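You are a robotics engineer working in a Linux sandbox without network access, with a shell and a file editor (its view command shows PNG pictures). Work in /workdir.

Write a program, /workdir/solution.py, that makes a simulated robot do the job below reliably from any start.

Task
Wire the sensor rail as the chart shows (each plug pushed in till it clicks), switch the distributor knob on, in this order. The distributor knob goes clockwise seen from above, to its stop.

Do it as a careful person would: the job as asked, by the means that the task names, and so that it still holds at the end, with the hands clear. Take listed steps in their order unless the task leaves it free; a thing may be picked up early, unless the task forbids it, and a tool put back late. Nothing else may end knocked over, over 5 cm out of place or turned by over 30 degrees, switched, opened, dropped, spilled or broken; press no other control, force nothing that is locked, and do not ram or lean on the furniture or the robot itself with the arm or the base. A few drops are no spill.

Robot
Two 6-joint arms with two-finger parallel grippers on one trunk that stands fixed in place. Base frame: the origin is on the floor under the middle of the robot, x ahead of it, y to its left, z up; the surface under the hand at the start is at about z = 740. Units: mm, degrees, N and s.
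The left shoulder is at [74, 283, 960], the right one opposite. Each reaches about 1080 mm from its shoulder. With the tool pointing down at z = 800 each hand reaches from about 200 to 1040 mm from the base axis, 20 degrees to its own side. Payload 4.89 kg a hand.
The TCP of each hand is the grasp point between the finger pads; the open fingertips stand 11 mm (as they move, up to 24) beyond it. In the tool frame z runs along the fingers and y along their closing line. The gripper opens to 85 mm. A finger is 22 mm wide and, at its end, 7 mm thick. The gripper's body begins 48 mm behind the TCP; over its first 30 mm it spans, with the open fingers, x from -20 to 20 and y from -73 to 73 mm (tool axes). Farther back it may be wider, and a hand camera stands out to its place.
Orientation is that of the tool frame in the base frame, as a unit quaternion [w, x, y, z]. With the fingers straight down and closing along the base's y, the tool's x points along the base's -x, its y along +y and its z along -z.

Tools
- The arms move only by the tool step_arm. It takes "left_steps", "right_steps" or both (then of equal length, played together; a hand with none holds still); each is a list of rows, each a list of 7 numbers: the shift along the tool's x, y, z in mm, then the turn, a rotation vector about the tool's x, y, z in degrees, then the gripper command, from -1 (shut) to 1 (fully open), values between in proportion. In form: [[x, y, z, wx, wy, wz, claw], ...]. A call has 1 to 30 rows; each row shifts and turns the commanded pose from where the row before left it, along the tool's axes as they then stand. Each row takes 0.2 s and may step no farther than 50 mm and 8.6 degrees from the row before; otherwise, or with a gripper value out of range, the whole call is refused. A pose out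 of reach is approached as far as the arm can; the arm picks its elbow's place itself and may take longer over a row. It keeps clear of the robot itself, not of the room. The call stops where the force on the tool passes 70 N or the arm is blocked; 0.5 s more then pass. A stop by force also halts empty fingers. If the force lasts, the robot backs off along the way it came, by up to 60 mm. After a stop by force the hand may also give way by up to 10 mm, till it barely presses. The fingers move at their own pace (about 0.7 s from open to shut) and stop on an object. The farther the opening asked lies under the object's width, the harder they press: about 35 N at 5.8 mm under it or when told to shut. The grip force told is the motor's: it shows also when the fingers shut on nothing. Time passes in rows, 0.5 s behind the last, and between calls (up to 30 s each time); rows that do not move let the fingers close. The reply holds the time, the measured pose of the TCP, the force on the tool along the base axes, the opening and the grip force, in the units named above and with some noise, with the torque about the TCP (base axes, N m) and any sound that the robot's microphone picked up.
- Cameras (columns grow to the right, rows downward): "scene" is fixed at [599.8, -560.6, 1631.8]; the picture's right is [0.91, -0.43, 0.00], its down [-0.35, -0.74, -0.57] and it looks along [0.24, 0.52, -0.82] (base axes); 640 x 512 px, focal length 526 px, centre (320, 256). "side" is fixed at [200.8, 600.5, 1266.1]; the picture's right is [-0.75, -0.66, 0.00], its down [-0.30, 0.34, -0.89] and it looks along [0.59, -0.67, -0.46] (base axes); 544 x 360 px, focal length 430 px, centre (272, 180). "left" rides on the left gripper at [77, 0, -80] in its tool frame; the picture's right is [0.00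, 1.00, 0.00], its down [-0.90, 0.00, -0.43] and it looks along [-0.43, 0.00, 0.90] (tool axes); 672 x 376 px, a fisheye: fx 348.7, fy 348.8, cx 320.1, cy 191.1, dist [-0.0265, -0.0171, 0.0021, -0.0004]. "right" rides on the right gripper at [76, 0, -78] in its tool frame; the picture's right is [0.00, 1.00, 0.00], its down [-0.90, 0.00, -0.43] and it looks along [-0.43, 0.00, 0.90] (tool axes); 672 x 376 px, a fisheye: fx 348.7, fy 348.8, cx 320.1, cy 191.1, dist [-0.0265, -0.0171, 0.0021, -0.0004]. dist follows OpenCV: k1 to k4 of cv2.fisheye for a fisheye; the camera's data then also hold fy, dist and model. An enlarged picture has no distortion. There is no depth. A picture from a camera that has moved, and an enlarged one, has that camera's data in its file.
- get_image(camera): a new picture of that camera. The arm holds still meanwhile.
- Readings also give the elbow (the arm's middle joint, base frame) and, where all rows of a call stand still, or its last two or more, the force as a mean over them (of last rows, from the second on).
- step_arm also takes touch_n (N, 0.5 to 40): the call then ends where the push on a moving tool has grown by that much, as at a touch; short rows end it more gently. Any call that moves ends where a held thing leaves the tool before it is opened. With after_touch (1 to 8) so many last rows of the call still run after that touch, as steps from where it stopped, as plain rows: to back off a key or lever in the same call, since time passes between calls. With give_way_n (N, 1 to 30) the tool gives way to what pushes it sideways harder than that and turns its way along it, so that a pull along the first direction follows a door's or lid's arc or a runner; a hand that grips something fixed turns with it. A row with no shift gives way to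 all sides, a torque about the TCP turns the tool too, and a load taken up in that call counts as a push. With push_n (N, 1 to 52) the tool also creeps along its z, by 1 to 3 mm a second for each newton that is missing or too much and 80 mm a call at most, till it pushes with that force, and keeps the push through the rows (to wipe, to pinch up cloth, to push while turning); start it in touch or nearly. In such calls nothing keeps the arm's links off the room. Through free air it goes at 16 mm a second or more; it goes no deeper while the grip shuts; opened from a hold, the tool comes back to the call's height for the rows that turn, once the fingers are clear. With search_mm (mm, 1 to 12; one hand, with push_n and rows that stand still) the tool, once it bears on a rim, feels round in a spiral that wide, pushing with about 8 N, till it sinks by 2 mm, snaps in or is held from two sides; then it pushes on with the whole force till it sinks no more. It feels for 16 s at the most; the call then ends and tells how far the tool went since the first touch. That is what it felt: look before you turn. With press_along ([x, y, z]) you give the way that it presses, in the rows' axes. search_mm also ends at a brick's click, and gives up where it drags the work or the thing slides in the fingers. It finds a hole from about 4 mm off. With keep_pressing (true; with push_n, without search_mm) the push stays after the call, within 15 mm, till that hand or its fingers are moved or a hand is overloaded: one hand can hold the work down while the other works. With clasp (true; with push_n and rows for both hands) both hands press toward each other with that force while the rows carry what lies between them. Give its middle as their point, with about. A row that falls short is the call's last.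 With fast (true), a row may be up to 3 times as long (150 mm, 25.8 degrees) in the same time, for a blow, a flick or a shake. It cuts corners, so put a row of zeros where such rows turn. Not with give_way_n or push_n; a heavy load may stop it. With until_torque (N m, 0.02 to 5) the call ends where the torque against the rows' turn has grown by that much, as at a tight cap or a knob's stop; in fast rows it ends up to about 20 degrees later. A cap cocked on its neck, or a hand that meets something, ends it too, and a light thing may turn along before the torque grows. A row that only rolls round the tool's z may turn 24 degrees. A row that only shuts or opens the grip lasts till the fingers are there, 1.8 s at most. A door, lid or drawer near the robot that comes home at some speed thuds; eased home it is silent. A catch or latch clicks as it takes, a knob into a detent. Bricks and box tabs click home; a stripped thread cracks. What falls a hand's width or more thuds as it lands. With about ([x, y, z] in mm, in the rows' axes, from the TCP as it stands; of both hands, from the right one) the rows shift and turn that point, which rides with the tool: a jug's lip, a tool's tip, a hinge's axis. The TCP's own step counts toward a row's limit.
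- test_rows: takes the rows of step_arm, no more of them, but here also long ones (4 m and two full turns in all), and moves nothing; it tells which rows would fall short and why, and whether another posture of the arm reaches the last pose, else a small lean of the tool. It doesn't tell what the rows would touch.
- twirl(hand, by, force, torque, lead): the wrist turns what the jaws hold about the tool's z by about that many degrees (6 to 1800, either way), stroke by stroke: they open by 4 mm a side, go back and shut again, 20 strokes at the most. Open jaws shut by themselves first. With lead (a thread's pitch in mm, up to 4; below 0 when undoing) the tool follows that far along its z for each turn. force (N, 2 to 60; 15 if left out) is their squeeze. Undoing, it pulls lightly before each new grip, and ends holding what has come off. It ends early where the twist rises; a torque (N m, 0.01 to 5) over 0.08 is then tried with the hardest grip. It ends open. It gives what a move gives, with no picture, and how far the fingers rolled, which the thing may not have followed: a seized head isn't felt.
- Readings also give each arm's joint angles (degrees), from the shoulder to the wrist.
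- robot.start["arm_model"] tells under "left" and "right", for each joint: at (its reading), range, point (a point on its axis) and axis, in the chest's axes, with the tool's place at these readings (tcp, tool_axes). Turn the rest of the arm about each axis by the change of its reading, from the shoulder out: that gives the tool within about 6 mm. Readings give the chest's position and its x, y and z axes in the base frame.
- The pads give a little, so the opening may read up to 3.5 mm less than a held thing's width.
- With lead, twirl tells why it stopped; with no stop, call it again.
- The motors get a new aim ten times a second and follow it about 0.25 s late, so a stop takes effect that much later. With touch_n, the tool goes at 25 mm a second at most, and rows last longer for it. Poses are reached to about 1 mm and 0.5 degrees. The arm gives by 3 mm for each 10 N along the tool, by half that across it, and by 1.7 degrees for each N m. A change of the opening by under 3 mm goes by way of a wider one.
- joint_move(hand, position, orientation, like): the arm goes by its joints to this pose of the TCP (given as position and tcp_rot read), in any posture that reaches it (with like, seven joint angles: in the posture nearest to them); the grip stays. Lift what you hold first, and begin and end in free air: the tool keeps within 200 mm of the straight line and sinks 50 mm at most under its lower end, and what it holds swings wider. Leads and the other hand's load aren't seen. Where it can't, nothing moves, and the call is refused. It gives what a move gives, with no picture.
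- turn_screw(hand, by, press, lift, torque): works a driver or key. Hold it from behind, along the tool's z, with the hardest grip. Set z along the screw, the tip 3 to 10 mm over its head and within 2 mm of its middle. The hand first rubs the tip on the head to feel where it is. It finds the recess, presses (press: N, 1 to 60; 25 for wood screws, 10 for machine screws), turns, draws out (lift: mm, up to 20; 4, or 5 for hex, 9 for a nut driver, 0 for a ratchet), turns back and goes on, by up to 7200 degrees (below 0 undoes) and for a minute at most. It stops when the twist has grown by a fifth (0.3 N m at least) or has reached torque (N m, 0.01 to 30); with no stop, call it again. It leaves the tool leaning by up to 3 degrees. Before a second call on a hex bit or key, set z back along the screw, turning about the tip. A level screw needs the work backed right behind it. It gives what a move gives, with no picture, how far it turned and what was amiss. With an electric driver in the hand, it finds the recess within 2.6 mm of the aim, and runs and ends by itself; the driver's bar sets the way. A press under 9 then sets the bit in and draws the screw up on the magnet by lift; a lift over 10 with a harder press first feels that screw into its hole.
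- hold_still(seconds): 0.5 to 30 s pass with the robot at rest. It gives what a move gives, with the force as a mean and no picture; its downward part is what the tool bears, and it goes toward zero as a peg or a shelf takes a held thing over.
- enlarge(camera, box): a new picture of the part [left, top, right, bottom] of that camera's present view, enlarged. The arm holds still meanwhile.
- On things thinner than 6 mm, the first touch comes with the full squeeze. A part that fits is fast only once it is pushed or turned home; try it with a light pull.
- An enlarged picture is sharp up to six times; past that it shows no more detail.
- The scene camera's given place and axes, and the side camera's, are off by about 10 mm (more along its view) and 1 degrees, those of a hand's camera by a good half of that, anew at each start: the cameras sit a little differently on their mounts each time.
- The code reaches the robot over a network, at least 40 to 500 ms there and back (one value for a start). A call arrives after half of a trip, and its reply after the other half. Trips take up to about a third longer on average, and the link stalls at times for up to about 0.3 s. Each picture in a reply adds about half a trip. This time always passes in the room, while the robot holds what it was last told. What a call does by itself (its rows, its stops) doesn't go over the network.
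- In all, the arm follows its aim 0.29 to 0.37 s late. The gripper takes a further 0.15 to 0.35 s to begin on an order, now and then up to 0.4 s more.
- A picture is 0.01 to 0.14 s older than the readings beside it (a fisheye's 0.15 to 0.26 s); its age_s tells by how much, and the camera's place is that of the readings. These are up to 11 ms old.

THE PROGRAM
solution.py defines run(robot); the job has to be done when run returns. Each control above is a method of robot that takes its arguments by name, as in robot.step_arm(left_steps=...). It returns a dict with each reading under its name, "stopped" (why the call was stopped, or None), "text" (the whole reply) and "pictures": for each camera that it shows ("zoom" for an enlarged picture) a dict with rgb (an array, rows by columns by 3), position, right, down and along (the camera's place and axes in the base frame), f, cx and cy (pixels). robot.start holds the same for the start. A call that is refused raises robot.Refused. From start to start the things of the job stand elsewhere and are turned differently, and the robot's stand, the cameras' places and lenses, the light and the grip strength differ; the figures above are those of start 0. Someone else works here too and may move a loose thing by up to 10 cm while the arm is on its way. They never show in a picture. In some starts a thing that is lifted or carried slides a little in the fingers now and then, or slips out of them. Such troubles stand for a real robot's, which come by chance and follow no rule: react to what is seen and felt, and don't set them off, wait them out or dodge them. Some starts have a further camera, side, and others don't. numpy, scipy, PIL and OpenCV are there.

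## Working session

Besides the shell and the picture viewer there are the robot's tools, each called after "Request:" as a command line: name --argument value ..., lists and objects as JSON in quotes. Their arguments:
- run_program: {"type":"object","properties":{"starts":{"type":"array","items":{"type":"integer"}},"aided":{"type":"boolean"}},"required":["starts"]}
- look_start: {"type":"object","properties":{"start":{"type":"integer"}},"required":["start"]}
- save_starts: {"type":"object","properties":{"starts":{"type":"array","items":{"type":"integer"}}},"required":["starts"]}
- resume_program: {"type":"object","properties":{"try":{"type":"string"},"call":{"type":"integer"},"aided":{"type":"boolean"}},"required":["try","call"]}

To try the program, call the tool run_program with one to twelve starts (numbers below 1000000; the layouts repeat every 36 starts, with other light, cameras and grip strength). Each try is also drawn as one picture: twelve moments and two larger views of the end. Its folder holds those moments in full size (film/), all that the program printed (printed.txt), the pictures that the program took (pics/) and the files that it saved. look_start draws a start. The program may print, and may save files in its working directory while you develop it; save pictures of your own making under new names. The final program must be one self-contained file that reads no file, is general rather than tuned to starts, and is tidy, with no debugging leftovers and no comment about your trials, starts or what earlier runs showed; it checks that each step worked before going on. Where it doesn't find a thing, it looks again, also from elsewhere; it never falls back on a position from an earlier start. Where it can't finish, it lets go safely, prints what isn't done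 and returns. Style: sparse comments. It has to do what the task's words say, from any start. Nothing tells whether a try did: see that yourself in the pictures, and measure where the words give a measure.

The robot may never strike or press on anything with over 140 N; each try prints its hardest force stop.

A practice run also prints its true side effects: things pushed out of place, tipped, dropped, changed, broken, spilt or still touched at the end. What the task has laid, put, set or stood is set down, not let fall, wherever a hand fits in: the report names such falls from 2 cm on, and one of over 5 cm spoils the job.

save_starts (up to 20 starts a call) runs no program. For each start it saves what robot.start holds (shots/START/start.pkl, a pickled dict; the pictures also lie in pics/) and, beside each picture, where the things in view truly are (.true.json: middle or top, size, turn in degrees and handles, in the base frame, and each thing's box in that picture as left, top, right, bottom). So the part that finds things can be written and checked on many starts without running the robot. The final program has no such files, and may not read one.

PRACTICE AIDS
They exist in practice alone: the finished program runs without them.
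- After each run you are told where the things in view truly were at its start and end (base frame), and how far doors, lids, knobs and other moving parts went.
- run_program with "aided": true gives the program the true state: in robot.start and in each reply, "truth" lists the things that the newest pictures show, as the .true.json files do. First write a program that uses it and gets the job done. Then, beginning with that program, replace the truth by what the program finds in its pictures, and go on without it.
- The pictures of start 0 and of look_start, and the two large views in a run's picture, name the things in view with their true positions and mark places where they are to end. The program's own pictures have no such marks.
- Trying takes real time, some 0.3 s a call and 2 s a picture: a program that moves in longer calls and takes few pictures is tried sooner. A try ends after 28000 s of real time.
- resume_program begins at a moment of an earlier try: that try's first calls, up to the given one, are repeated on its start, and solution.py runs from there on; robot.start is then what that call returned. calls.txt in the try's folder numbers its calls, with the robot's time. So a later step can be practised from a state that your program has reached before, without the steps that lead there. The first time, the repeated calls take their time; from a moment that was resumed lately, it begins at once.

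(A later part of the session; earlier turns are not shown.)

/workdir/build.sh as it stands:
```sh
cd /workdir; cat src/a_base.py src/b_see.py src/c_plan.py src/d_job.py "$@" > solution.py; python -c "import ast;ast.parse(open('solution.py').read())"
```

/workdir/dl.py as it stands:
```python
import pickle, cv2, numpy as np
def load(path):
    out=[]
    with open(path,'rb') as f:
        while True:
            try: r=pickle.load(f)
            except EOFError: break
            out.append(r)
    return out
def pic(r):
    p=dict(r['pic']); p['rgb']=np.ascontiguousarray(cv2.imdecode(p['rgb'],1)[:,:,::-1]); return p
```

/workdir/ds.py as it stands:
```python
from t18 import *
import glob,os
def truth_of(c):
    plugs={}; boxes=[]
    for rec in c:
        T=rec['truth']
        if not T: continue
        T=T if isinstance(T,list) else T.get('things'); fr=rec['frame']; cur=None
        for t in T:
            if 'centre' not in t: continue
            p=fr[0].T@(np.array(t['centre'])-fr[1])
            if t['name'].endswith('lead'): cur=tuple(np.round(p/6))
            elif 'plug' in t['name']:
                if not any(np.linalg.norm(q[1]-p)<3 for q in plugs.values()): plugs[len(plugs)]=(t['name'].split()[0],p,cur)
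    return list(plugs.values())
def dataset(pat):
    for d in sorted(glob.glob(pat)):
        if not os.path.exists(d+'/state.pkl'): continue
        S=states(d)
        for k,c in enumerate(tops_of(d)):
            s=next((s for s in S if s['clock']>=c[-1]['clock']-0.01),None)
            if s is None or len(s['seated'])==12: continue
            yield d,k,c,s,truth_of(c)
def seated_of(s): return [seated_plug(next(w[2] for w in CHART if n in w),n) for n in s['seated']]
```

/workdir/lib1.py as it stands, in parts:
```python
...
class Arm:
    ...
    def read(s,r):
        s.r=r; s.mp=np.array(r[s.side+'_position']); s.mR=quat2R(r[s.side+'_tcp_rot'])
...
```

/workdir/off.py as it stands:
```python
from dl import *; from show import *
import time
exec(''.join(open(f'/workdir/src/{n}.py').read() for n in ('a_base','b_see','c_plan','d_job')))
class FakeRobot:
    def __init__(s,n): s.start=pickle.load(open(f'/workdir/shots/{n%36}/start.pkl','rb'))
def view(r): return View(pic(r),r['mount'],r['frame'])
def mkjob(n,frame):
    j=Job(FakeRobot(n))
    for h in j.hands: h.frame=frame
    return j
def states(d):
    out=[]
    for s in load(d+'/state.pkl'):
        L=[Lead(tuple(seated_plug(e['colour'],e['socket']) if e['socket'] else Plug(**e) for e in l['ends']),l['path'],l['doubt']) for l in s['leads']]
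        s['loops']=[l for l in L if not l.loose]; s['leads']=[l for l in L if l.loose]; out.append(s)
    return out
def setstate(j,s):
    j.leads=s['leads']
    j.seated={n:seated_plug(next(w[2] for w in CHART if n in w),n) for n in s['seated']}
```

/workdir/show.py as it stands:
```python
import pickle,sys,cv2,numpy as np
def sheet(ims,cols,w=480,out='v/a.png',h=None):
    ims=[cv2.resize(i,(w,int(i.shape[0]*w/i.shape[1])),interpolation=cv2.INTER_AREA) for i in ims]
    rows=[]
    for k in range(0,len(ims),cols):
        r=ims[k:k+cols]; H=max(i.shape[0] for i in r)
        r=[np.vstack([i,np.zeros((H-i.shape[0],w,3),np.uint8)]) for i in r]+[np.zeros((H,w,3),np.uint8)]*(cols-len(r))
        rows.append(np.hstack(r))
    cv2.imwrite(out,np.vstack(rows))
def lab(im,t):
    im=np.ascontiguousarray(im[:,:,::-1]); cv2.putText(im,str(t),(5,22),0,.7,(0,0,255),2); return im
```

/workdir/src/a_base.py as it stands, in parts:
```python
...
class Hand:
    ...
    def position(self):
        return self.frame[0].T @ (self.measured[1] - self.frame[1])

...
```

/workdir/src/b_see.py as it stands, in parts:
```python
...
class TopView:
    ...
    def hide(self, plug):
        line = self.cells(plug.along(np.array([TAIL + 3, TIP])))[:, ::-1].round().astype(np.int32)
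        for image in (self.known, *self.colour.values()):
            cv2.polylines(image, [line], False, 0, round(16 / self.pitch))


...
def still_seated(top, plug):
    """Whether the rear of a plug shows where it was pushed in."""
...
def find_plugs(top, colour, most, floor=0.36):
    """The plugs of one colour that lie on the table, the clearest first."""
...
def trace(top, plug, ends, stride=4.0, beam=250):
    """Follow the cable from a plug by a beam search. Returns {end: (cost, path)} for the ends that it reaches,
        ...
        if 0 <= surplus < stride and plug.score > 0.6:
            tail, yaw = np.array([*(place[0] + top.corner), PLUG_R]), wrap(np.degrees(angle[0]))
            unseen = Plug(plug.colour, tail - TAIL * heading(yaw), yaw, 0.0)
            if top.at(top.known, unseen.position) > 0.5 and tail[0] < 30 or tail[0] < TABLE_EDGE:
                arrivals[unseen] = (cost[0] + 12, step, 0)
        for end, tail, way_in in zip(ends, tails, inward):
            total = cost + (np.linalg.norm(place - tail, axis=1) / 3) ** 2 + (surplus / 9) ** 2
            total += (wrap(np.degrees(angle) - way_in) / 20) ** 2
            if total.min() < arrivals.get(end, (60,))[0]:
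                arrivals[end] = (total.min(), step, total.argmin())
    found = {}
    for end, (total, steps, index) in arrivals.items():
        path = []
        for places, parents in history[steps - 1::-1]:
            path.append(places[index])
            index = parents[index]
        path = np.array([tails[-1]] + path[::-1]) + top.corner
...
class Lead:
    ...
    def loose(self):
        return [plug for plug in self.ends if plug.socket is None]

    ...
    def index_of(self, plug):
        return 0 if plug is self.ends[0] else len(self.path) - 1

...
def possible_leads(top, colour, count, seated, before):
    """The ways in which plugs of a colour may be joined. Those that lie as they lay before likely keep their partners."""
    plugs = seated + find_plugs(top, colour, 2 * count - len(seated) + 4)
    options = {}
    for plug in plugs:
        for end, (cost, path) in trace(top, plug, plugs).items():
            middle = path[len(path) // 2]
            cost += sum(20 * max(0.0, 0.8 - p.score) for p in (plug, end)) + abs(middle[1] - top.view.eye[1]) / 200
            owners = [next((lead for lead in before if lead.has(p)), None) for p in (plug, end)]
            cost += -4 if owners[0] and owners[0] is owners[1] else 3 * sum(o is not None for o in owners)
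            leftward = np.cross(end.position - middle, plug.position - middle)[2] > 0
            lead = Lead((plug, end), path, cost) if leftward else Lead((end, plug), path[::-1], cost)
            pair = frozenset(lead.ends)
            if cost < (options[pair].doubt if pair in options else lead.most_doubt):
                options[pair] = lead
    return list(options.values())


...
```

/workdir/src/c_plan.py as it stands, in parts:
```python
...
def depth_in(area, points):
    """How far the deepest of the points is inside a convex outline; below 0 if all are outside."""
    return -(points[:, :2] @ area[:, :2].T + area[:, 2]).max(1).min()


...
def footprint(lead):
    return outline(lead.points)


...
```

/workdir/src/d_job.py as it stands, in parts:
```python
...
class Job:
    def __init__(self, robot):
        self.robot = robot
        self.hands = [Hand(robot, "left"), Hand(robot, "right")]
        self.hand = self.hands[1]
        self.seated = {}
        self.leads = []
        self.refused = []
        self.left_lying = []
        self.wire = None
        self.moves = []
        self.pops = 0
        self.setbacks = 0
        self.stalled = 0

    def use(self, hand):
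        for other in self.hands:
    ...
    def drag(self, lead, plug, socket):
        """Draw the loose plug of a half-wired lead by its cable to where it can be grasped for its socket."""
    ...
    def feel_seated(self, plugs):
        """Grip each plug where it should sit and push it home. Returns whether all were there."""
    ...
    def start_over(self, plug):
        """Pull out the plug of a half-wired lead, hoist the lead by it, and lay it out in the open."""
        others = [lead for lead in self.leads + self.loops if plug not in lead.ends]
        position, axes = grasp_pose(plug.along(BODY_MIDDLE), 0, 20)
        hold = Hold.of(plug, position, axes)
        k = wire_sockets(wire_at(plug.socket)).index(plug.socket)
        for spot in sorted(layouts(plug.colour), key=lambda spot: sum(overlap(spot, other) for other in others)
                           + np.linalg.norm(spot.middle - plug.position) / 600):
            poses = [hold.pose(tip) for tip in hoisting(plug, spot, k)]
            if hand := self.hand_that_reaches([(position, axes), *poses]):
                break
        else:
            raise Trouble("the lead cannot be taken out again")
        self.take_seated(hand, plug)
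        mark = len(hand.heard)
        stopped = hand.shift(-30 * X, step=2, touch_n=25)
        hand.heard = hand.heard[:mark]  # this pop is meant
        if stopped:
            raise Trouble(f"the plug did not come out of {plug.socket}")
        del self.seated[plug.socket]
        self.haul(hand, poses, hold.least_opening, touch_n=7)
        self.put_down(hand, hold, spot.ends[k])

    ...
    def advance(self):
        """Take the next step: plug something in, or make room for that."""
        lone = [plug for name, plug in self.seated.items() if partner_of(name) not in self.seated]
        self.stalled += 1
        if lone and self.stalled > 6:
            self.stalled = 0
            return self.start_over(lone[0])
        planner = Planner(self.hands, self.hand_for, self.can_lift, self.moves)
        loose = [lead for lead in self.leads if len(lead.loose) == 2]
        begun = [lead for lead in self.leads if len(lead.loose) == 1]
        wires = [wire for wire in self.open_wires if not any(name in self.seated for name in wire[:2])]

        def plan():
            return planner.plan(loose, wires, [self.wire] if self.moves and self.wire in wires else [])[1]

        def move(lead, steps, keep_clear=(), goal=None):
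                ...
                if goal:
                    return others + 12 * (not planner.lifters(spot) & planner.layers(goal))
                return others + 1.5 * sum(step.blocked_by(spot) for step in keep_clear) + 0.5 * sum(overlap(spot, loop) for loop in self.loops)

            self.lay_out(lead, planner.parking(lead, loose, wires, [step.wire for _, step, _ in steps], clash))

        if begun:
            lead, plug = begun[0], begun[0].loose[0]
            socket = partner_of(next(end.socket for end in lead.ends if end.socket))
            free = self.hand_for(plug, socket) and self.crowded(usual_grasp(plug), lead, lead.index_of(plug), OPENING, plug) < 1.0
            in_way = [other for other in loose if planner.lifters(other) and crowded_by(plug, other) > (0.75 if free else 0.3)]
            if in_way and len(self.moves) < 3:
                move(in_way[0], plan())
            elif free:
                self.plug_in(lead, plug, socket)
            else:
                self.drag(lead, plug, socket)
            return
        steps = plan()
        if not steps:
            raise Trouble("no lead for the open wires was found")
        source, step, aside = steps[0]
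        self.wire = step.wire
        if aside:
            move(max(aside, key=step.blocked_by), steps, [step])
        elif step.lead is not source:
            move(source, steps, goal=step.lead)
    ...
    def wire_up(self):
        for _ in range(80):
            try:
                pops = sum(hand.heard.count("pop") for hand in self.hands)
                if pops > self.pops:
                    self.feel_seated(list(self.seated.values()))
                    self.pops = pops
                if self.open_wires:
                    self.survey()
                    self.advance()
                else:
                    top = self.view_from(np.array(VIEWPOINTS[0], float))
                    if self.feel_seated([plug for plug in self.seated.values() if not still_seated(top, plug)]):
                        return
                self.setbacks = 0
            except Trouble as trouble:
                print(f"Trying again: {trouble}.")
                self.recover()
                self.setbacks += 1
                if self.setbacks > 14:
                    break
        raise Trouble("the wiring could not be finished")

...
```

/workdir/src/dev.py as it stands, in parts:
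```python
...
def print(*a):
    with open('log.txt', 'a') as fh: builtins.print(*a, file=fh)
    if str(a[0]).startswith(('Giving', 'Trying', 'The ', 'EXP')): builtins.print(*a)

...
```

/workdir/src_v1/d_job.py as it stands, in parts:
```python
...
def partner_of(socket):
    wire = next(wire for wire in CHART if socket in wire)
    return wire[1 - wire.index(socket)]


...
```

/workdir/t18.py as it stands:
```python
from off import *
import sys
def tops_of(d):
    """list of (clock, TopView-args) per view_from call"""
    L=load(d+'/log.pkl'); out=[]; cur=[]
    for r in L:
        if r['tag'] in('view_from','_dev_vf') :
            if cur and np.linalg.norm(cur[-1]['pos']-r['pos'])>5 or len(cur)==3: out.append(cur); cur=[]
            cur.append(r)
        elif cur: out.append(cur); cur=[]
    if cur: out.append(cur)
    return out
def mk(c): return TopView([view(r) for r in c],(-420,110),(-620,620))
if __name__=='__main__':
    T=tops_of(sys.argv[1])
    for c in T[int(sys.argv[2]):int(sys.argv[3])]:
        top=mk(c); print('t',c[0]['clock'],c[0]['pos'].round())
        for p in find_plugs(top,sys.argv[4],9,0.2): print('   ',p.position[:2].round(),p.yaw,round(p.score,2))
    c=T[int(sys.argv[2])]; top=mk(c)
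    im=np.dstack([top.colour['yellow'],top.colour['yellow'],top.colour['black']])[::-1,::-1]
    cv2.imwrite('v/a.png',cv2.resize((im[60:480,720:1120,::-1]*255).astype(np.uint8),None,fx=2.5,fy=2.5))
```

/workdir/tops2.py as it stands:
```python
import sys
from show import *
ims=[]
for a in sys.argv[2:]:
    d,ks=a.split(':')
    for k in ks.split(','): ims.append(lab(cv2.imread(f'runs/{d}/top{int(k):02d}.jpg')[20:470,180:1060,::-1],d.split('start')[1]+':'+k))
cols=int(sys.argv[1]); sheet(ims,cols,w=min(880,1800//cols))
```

```bash
cd /workdir && python tops2.py 2 025_start261:14,15,16,19,21,22
```

```text
(no output)
```

View /workdir/v/a.png

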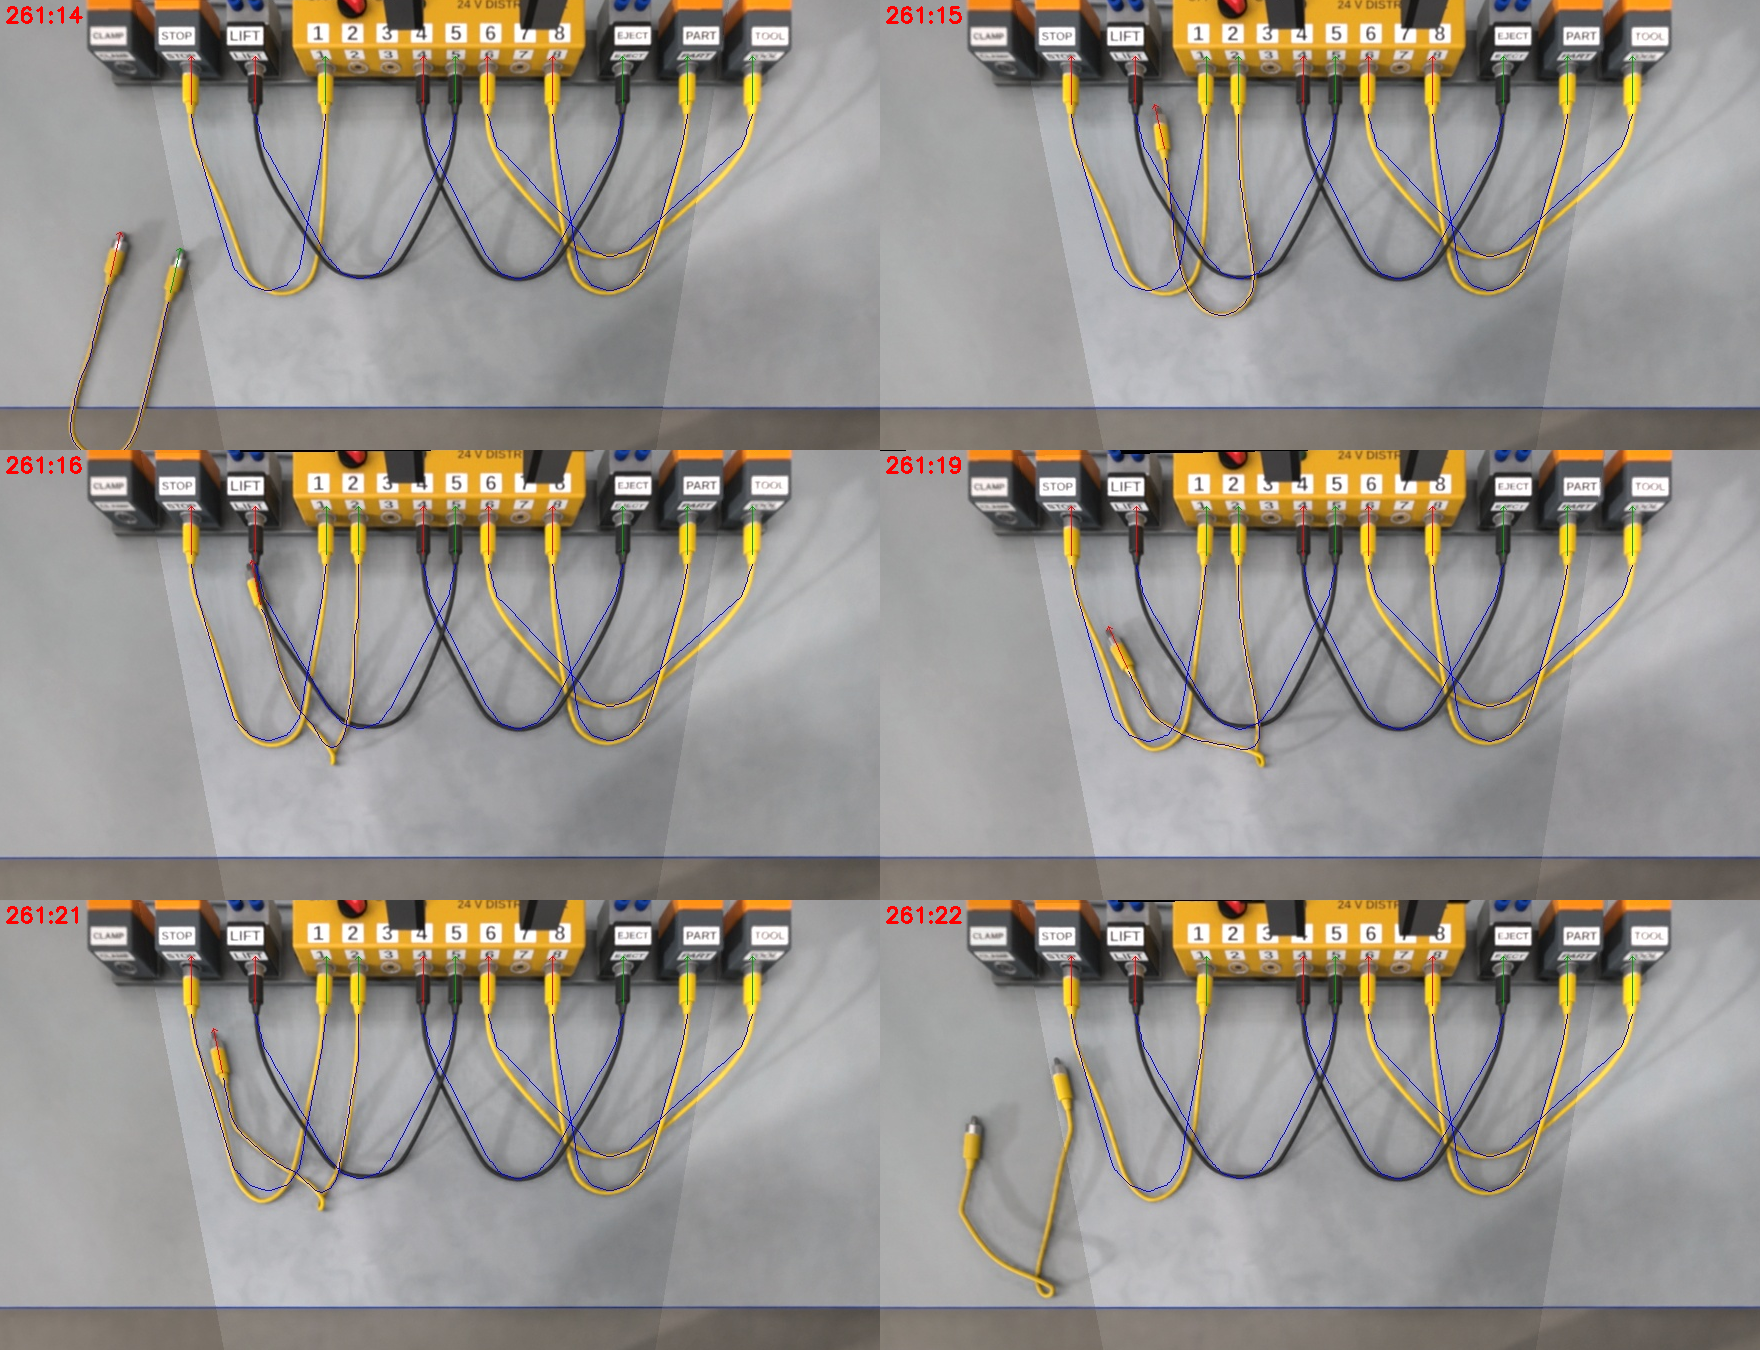

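```bash
cd /workdir && grep -E "stopped|heard" runs/025_start261/trace.txt | awk '$2>795 && $2<1265' | grep -v close_on | cut -c1-150; cat > t31.py <<'E'
from off import *
import glob,re
for d in sorted(glob.glob('runs/02[01345]*')):
    S=states(d); txt=open(d+'/log.txt').read(); parts=re.split(r'^S\d+ t=',txt,flags=re.M)[1:]
    for k,(s,p) in enumerate(zip(S,parts)):
        if 'drag' in p and '  down' in p and k+1<len(parts) and k<27:
            lead=[l for l in s['leads'] if len(l.loose)==1][0]; plug=lead.loose[0]
            at=int(re.search(r' at (-?\d+)',p).group(1)); n=len(lead.path); i=n//2+at//4; dist=4*abs(i-lead.index_of(plug))
            enc=max([depth_in(footprint(l),plug.position[None]) for l in s['loops']]+[-99])
            print(d[5:],k,'dist',dist,'enclosed',round(enc),'stop' if 'carried' in p else '', '->', 'FREE' if '\nplug ' in parts[k+1] else 'no')
E
python t31.py
```

```text
313 829.7 r put_down<drag [588.1, 21.9, 768.5] F [0.7, -0.1, 0.8] o 3.5 43.8 stopped in row 8 (right hand): the force on the tool changed by as much a
379 971.3 r haul<carry [593.2, 78.7, 837.0] F [2.7, 1.0, -0.5] o 3.7 43.7 stopped in row 12 (right hand): the force on the tool changed by as much as 
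380 976.0 r recover<wire_up [594.5, 78.8, 768.2] F [4.4, 0.8, 2.1] o 3.7 44.6 stopped in row 18 (right hand): the force on the tool changed by as much
409 1043.8 r put_down<drag [618.5, 69.8, 764.2] F [-0.3, -1.1, 0.2] o 3.5 43.7 stopped in row 10 (right hand): the force on the tool changed by as muc
463 1163.5 l start_over<advance [731.3, -25.0, 802.2] F [0.4, -0.5, 0.5] o 13.8 43.4 heard: pop
469 1225.6 l put_down<start_over [681.8, 154.7, 766.6] F [0.7, -0.7, 0.8] o 13.8 43.9 stopped in row 9 (left hand): the force on the tool changed by a
020_start111 6 dist 28 enclosed -99  -> FREE
020_start111 16 dist 28 enclosed -99  -> no
020_start111 17 dist 52 enclosed -99  -> FREE
020_start120 9 dist 76 enclosed 21  -> FREE
020_start120 17 dist 180 enclosed -25  -> FREE
020_start122 11 dist 28 enclosed -10  -> FREE
021_start111 13 dist 60 enclosed 6  -> FREE
021_start21 7 dist 92 enclosed -29  -> FREE
021_start21 18 dist 180 enclosed 30  -> no
021_start21 19 dist 180 enclosed 23  -> no
021_start21 20 dist 180 enclosed 21  -> no
021_start21 22 dist 164 enclosed 24  -> no
021_start21 24 dist 156 enclosed 37  -> no
021_start21 26 dist 140 enclosed 54  -> no
024_start221 3 dist 52 enclosed -99  -> FREE
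024_start228 7 dist 28 enclosed -33  -> FREE
024_start231 13 dist 28 enclosed -17  -> FREE
024_start233 11 dist 92 enclosed -2  -> no
024_start233 12 dist 68 enclosed -4  -> no
024_start233 13 dist 52 enclosed 10  -> FREE
024_start238 5 dist 76 enclosed 24  -> no
024_start238 6 dist 68 enclosed 6  -> FREE
024_start238 11 dist 108 enclosed 1  -> FREE
024_start241 5 dist 28 enclosed -12  -> FREE
024_start241 14 dist 28 enclosed -12  -> FREE
024_start242 3 dist 164 enclosed 9  -> FREE
025_start253 14 dist 28 enclosed 23  -> FREE
025_start254 6 dist 164 enclosed -23  -> no
025_start254 7 dist 164 enclosed -8  -> no
025_start254 8 dist 140 enclosed -13  -> FREE
025_start259 4 dist 92 enclosed -99  -> FREE
025_start261 11 dist 84 enclosed 40  -> no
025_start261 12 dist 60 enclosed 7  -> FREE
025_start261 15 dist 156 enclosed 44  -> no
025_start261 18 dist 68 enclosed 47 stop -> no
025_start261 19 dist 100 enclosed 17  -> no
025_start261 20 dist 148 enclosed -12  -> no
025_start262 7 dist 28 enclosed -11  -> FREE
```

```bash
cd /workdir && cat t24.py | head -40
```

```text
from ds import *
def same(a,b): return a.colour==b.colour and all(any(np.linalg.norm(p.position[:2]-q.position[:2])<10 for q in b.ends) for p in a.ends)
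def fmt(l): return '%s%d%s'%(l.colour[0],l.doubt,[(int(p.position[0]),int(p.position[1]),round(float(p.score),2)) for p in l.ends])
import collections
st=collections.Counter(); D=[]
for pat in sys.argv[1:]:
  last=None
  for d,k,c,s,tr in dataset(pat):
    if last!=(d,s['n']):
        if last is None or last[0]!=d: before=[]
        else: before=[l for v in found.values() for l in v]
        seated=seated_of(s); ow=[w for w in CHART if not all(n in s['seated'] for n in w[:2])]
        unsure={col:[w for w in ow if w[2]==col] for _,_,col in ow}; options={c_:[] for c_ in unsure}; found={}; nv=0
    last=(d,s['n']); nv+=1
    if unsure:
        top=mk(c)
        for p in seated: top.hide(p)
        for col,wires in list(unsure.items()):
            se=[p for p in seated if any(p.socket in w for w in wires)]
            options[col]+=possible_leads(top,col,len(wires),se,before); found[col]=likeliest_leads(options[col],len(wires))
            if sum(l.doubt<14 for l in found[col])==len(wires): del unsure[col]
        used=nv
    if nv==s['views']:
        new=[l for v in found.values() for l in v]; old=s['leads']; D+=[l.doubt for l in new]
        a=[l for l in new if not any(same(l,o) for o in old)]; b=[o for o in old if not any(same(o,l) for l in new)]
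        st['n']+=1; st['unsure']+=bool(unsure); st['diff']+=bool(a or b)
        if a or b or unsure: print(d[5:],s['n'],'v%d/%d'%(used,nv),'%d/%d'%(len(new),len(ow)),list(unsure),'NEW',[fmt(l) for l in a],'OLD',[fmt(l) for l in b],[int(l.doubt) for l in new if l.doubt>=14],flush=True)
print(st,np.percentile(D,[5,50,90,99]))
```

```bash
cd /workdir && cat ds.py; cat > t32.py <<'E'
from ds import *
import inspect
src=''.join(open('src/b_see.py').read()).replace("arrivals.get(end, (60,))","arrivals.get(end, (600,))")
exec(src)
for d,k,c,s,tr in dataset('runs/025_start261'):
    if s['n'] in (22,):
        top=mk(c)
        for p in seated_of(s): top.hide(p)
        P=find_plugs(top,'yellow',6); print([(p.position[:2].round().tolist(),round(p.score,2)) for p in P])
        for p in P:
            print('  ',[(P.index(e) if e in P else 'open',round(c_),len(path)*4) for e,(c_,path) in trace(top,p,P).items()])
E
python t32.py
```

```text
from t18 import *
import glob,os
def truth_of(c):
    plugs={}; boxes=[]
    for rec in c:
        T=rec['truth']
        if not T: continue
        T=T if isinstance(T,list) else T.get('things'); fr=rec['frame']; cur=None
        for t in T:
            if 'centre' not in t: continue
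            p=fr[0].T@(np.array(t['centre'])-fr[1])
            if t['name'].endswith('lead'): cur=tuple(np.round(p/6))
            elif 'plug' in t['name']:
                if not any(np.linalg.norm(q[1]-p)<3 for q in plugs.values()): plugs[len(plugs)]=(t['name'].split()[0],p,cur)
    return list(plugs.values())
def dataset(pat):
    for d in sorted(glob.glob(pat)):
        if not os.path.exists(d+'/state.pkl'): continue
        S=states(d)
        for k,c in enumerate(tops_of(d)):
            s=next((s for s in S if s['clock']>=c[-1]['clock']-0.01),None)
            if s is None or len(s['seated'])==12: continue
            yield d,k,c,s,truth_of(c)
def seated_of(s): return [seated_plug(next(w[2] for w in CHART if n in w),n) for n in s['seated']]
[([-154.0, 346.0], np.float32(1.04)), ([-94.0, 256.0], np.float32(1.0)), ([-300.0, 268.0], np.float32(0.71)), ([-128.0, -115.0], np.float32(0.68)), ([-125.0, -232.0], np.float32(0.6)), ([-106.0, 254.0], np.float32(0.48))]
   [(1, 57, 328), (5, 46, 364), ('open', 30, 388)]
   [(0, 56, 328), ('open', 34, 388)]
   []
   []
   []
   []
[([-154.0, 348.0], np.float32(1.18)), ([-94.0, 256.0], np.float32(0.82)), ([-123.0, -102.0], np.float32(0.67)), ([-130.0, -219.0], np.float32(0.6)), ([-108.0, 255.0], np.float32(0.58)), ([-157.0, 339.0], np.float32(0.55))]
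   [(1, 45, 352), (4, 71, 340), ('open', 23, 388)]
   []
   []
   []
   []
   []
[([-92.0, 258.0], np.float32(0.98)), ([-152.0, 346.0], np.float32(0.91)), ([-156.0, -213.0], np.float32(0.69)), ([-132.0, -126.0], np.float32(0.61)), ([-305.0, 265.0], np.float32(0.6)), ([-118.0, -250.0], np.float32(0.58))]
   [(1, 64, 324), ('open', 38, 388)]
   [(0, 63, 324), ('open', 38, 388)]
   []
   []
   []
   []
[([-93.0, 257.0], np.float32(0.95)), ([-152.0, 346.0], np.float32(0.88)), ([-125.0, -115.0], np.float32(0.7)), ([-123.0, -231.0], np.float32(0.65)), ([-304.0, 268.0], np.float32(0.58)), ([-106.0, 253.0], np.float32(0.5))]
   [(1, 63, 328), ('open', 44, 388), (5, 455, 416)]
   [('open', 50, 388)]
   []
   []
   [(5, 435, 316)]
   []
```

```bash
cd /workdir && cat > ed.py <<'E'
def edit(p,*pairs):
    s=open(p).read()
    for a,b in pairs:
        assert s.count(a)==1,a
        s=s.replace(a,b)
    open(p,'w').write(s)
E
python - <<'E'
from ed import edit
edit('src/b_see.py',("arrivals.get(end, (60,))","arrivals.get(end, (100,))"),
('''            middle = path[len(path) // 2]
            cost += sum(''','''            middle = path[len(path) // 2]
            if min(plug.score, end.score) > 0.8:
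                cost = min(cost, 25 + cost / 8)  # between two clear plugs, a kinked cable will do
            cost += sum('''))
edit('src/d_job.py',
('''        self.pops = 0
        self.setbacks''','''        self.pops = 0
        self.strained = False
        self.setbacks'''),
('''                    if self.feel_seated([plug for plug in self.seated.values() if not still_seated(top, plug)]):
''','''                    if self.feel_seated([plug for plug in self.seated.values() if self.strained or not still_seated(top, plug)]):
'''),
('''                print(f"Trying again: {trouble}.")
''','''                print(f"Trying again: {trouble}.")
                self.strained |= bool(self.hand.reply["stopped"])
'''),
('''        if lone and self.stalled > 6:
            self.stalled = 0
            return self.start_over(lone[0])
''','''        if lone and self.stalled > 5:
            return self.start_over(lone[0])
'''),
('''        others = [lead for lead in self.leads + self.loops if plug not in lead.ends]
''','''        self.stalled = 0
        others = [lead for lead in self.leads + self.loops if plug not in lead.ends]
'''),
('''            socket = partner_of(next(end.socket for end in lead.ends if end.socket))
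''','''            fixed = next(end for end in lead.ends if end.socket)
            socket = partner_of(fixed.socket)
'''),
('''            else:
                self.drag(lead, plug, socket)
''','''            elif any(depth_in(footprint(loop), plug.position[None]) > 27 for loop in self.loops):
                self.start_over(fixed)
            else:
                self.drag(lead, plug, socket)
'''))
E
(timeout 560 python t24.py 'runs/025_start261' 'runs/024_start24[27]' 'runs/021_start21' > v/f1.txt 2>&1 &); timeout 560 python t24.py 'runs/025_start25[2-6]' > v/f2.txt 2>&1; cut -c1-200 v/f1.txt v/f2.txt
```

```text
025_start261 16 v4/4 1/1 ['yellow'] NEW [] OLD [] [22]
025_start261 17 v4/4 1/1 ['yellow'] NEW [] OLD [] [14]
025_start261 18 v4/4 1/1 ['yellow'] NEW [] OLD [] [14]
025_start261 19 v4/4 1/1 ['yellow'] NEW [] OLD [] [21]
025_start261 20 v4/4 1/1 ['yellow'] NEW [] OLD [] [23]
025_start261 21 v4/4 1/1 ['yellow'] NEW [] OLD [] [21]
025_start261 22 v4/4 1/1 ['yellow'] NEW ['y33[(-151, 345, 0.91), (-92, 257, 0.98)]'] OLD [] [33]
025_start261 23 v4/4 1/1 ['yellow'] NEW ['y29[(-153, 346, 1.08), (-94, 255, 0.99)]'] OLD [] [29]
025_start261 24 v4/4 1/1 ['yellow'] NEW ['y29[(-151, 345, 0.9), (-92, 257, 0.99)]'] OLD [] [29]
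025_start261 25 v4/4 1/1 ['yellow'] NEW ['y29[(-153, 346, 1.09), (-94, 255, 0.99)]'] OLD [] [29]
025_start261 26 v4/4 1/1 ['yellow'] NEW ['y28[(-152, 345, 0.94), (-92, 257, 0.96)]'] OLD [] [28]
025_start261 27 v4/4 1/1 ['yellow'] NEW ['y28[(-152, 345, 0.93), (-92, 257, 0.95)]'] OLD [] [28]
025_start261 28 v4/4 1/1 ['yellow'] NEW ['y28[(-152, 345, 0.92), (-92, 257, 0.97)]'] OLD [] [28]
025_start261 29 v4/4 1/1 ['yellow'] NEW ['y28[(-153, 346, 1.09), (-94, 255, 1.0)]'] OLD [] [28]
025_start261 30 v4/4 1/1 ['yellow'] NEW ['y28[(-153, 346, 1.1), (-94, 255, 1.0)]'] OLD [] [28]
025_start261 31 v4/4 1/1 ['yellow'] NEW ['y28[(-152, 345, 0.95), (-92, 257, 0.95)]'] OLD [] [28]
025_start261 32 v4/4 1/1 ['yellow'] NEW ['y28[(-152, 345, 0.94), (-92, 257, 0.95)]'] OLD [] [28]
025_start261 33 v4/4 1/1 ['yellow'] NEW ['y28[(-152, 345, 0.94), (-92, 257, 0.95)]'] OLD [] [28]
025_start261 34 v4/4 1/1 ['yellow'] NEW ['y28[(-152, 345, 0.94), (-92, 257, 0.95)]'] OLD [] [28]
025_start261 35 v4/4 1/1 ['yellow'] NEW ['y29[(-152, 345, 0.95), (-94, 255, 0.96)]'] OLD [] [29]
025_start261 36 v4/4 1/1 ['yellow'] NEW ['y28[(-153, 345, 1.21), (-91, 256, 0.83)]'] OLD [] [28]
025_start253 0 v4/4 6/6 ['yellow'] NEW [] OLD [] [31]
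Counter({'n': 83, 'unsure': 1, 'diff': 0}) [-1.30157531  0.66226582  5.94499497  8.98673844]
```

```bash
cd /workdir && python - <<'E'
from ed import edit
edit('src/d_job.py',("elif any(depth_in(footprint(loop), plug.position[None]) > 27 for loop in self.loops):","elif self.setbacks < 3 and any(depth_in(footprint(loop), plug.position[None]) > 27 for loop in self.loops):"))
import cv2
a=cv2.imread('runs/025_start253/top00.jpg'); cv2.imwrite('v/a.png',a)
E
./build.sh src/dev.py
```

```text
(no output)
```

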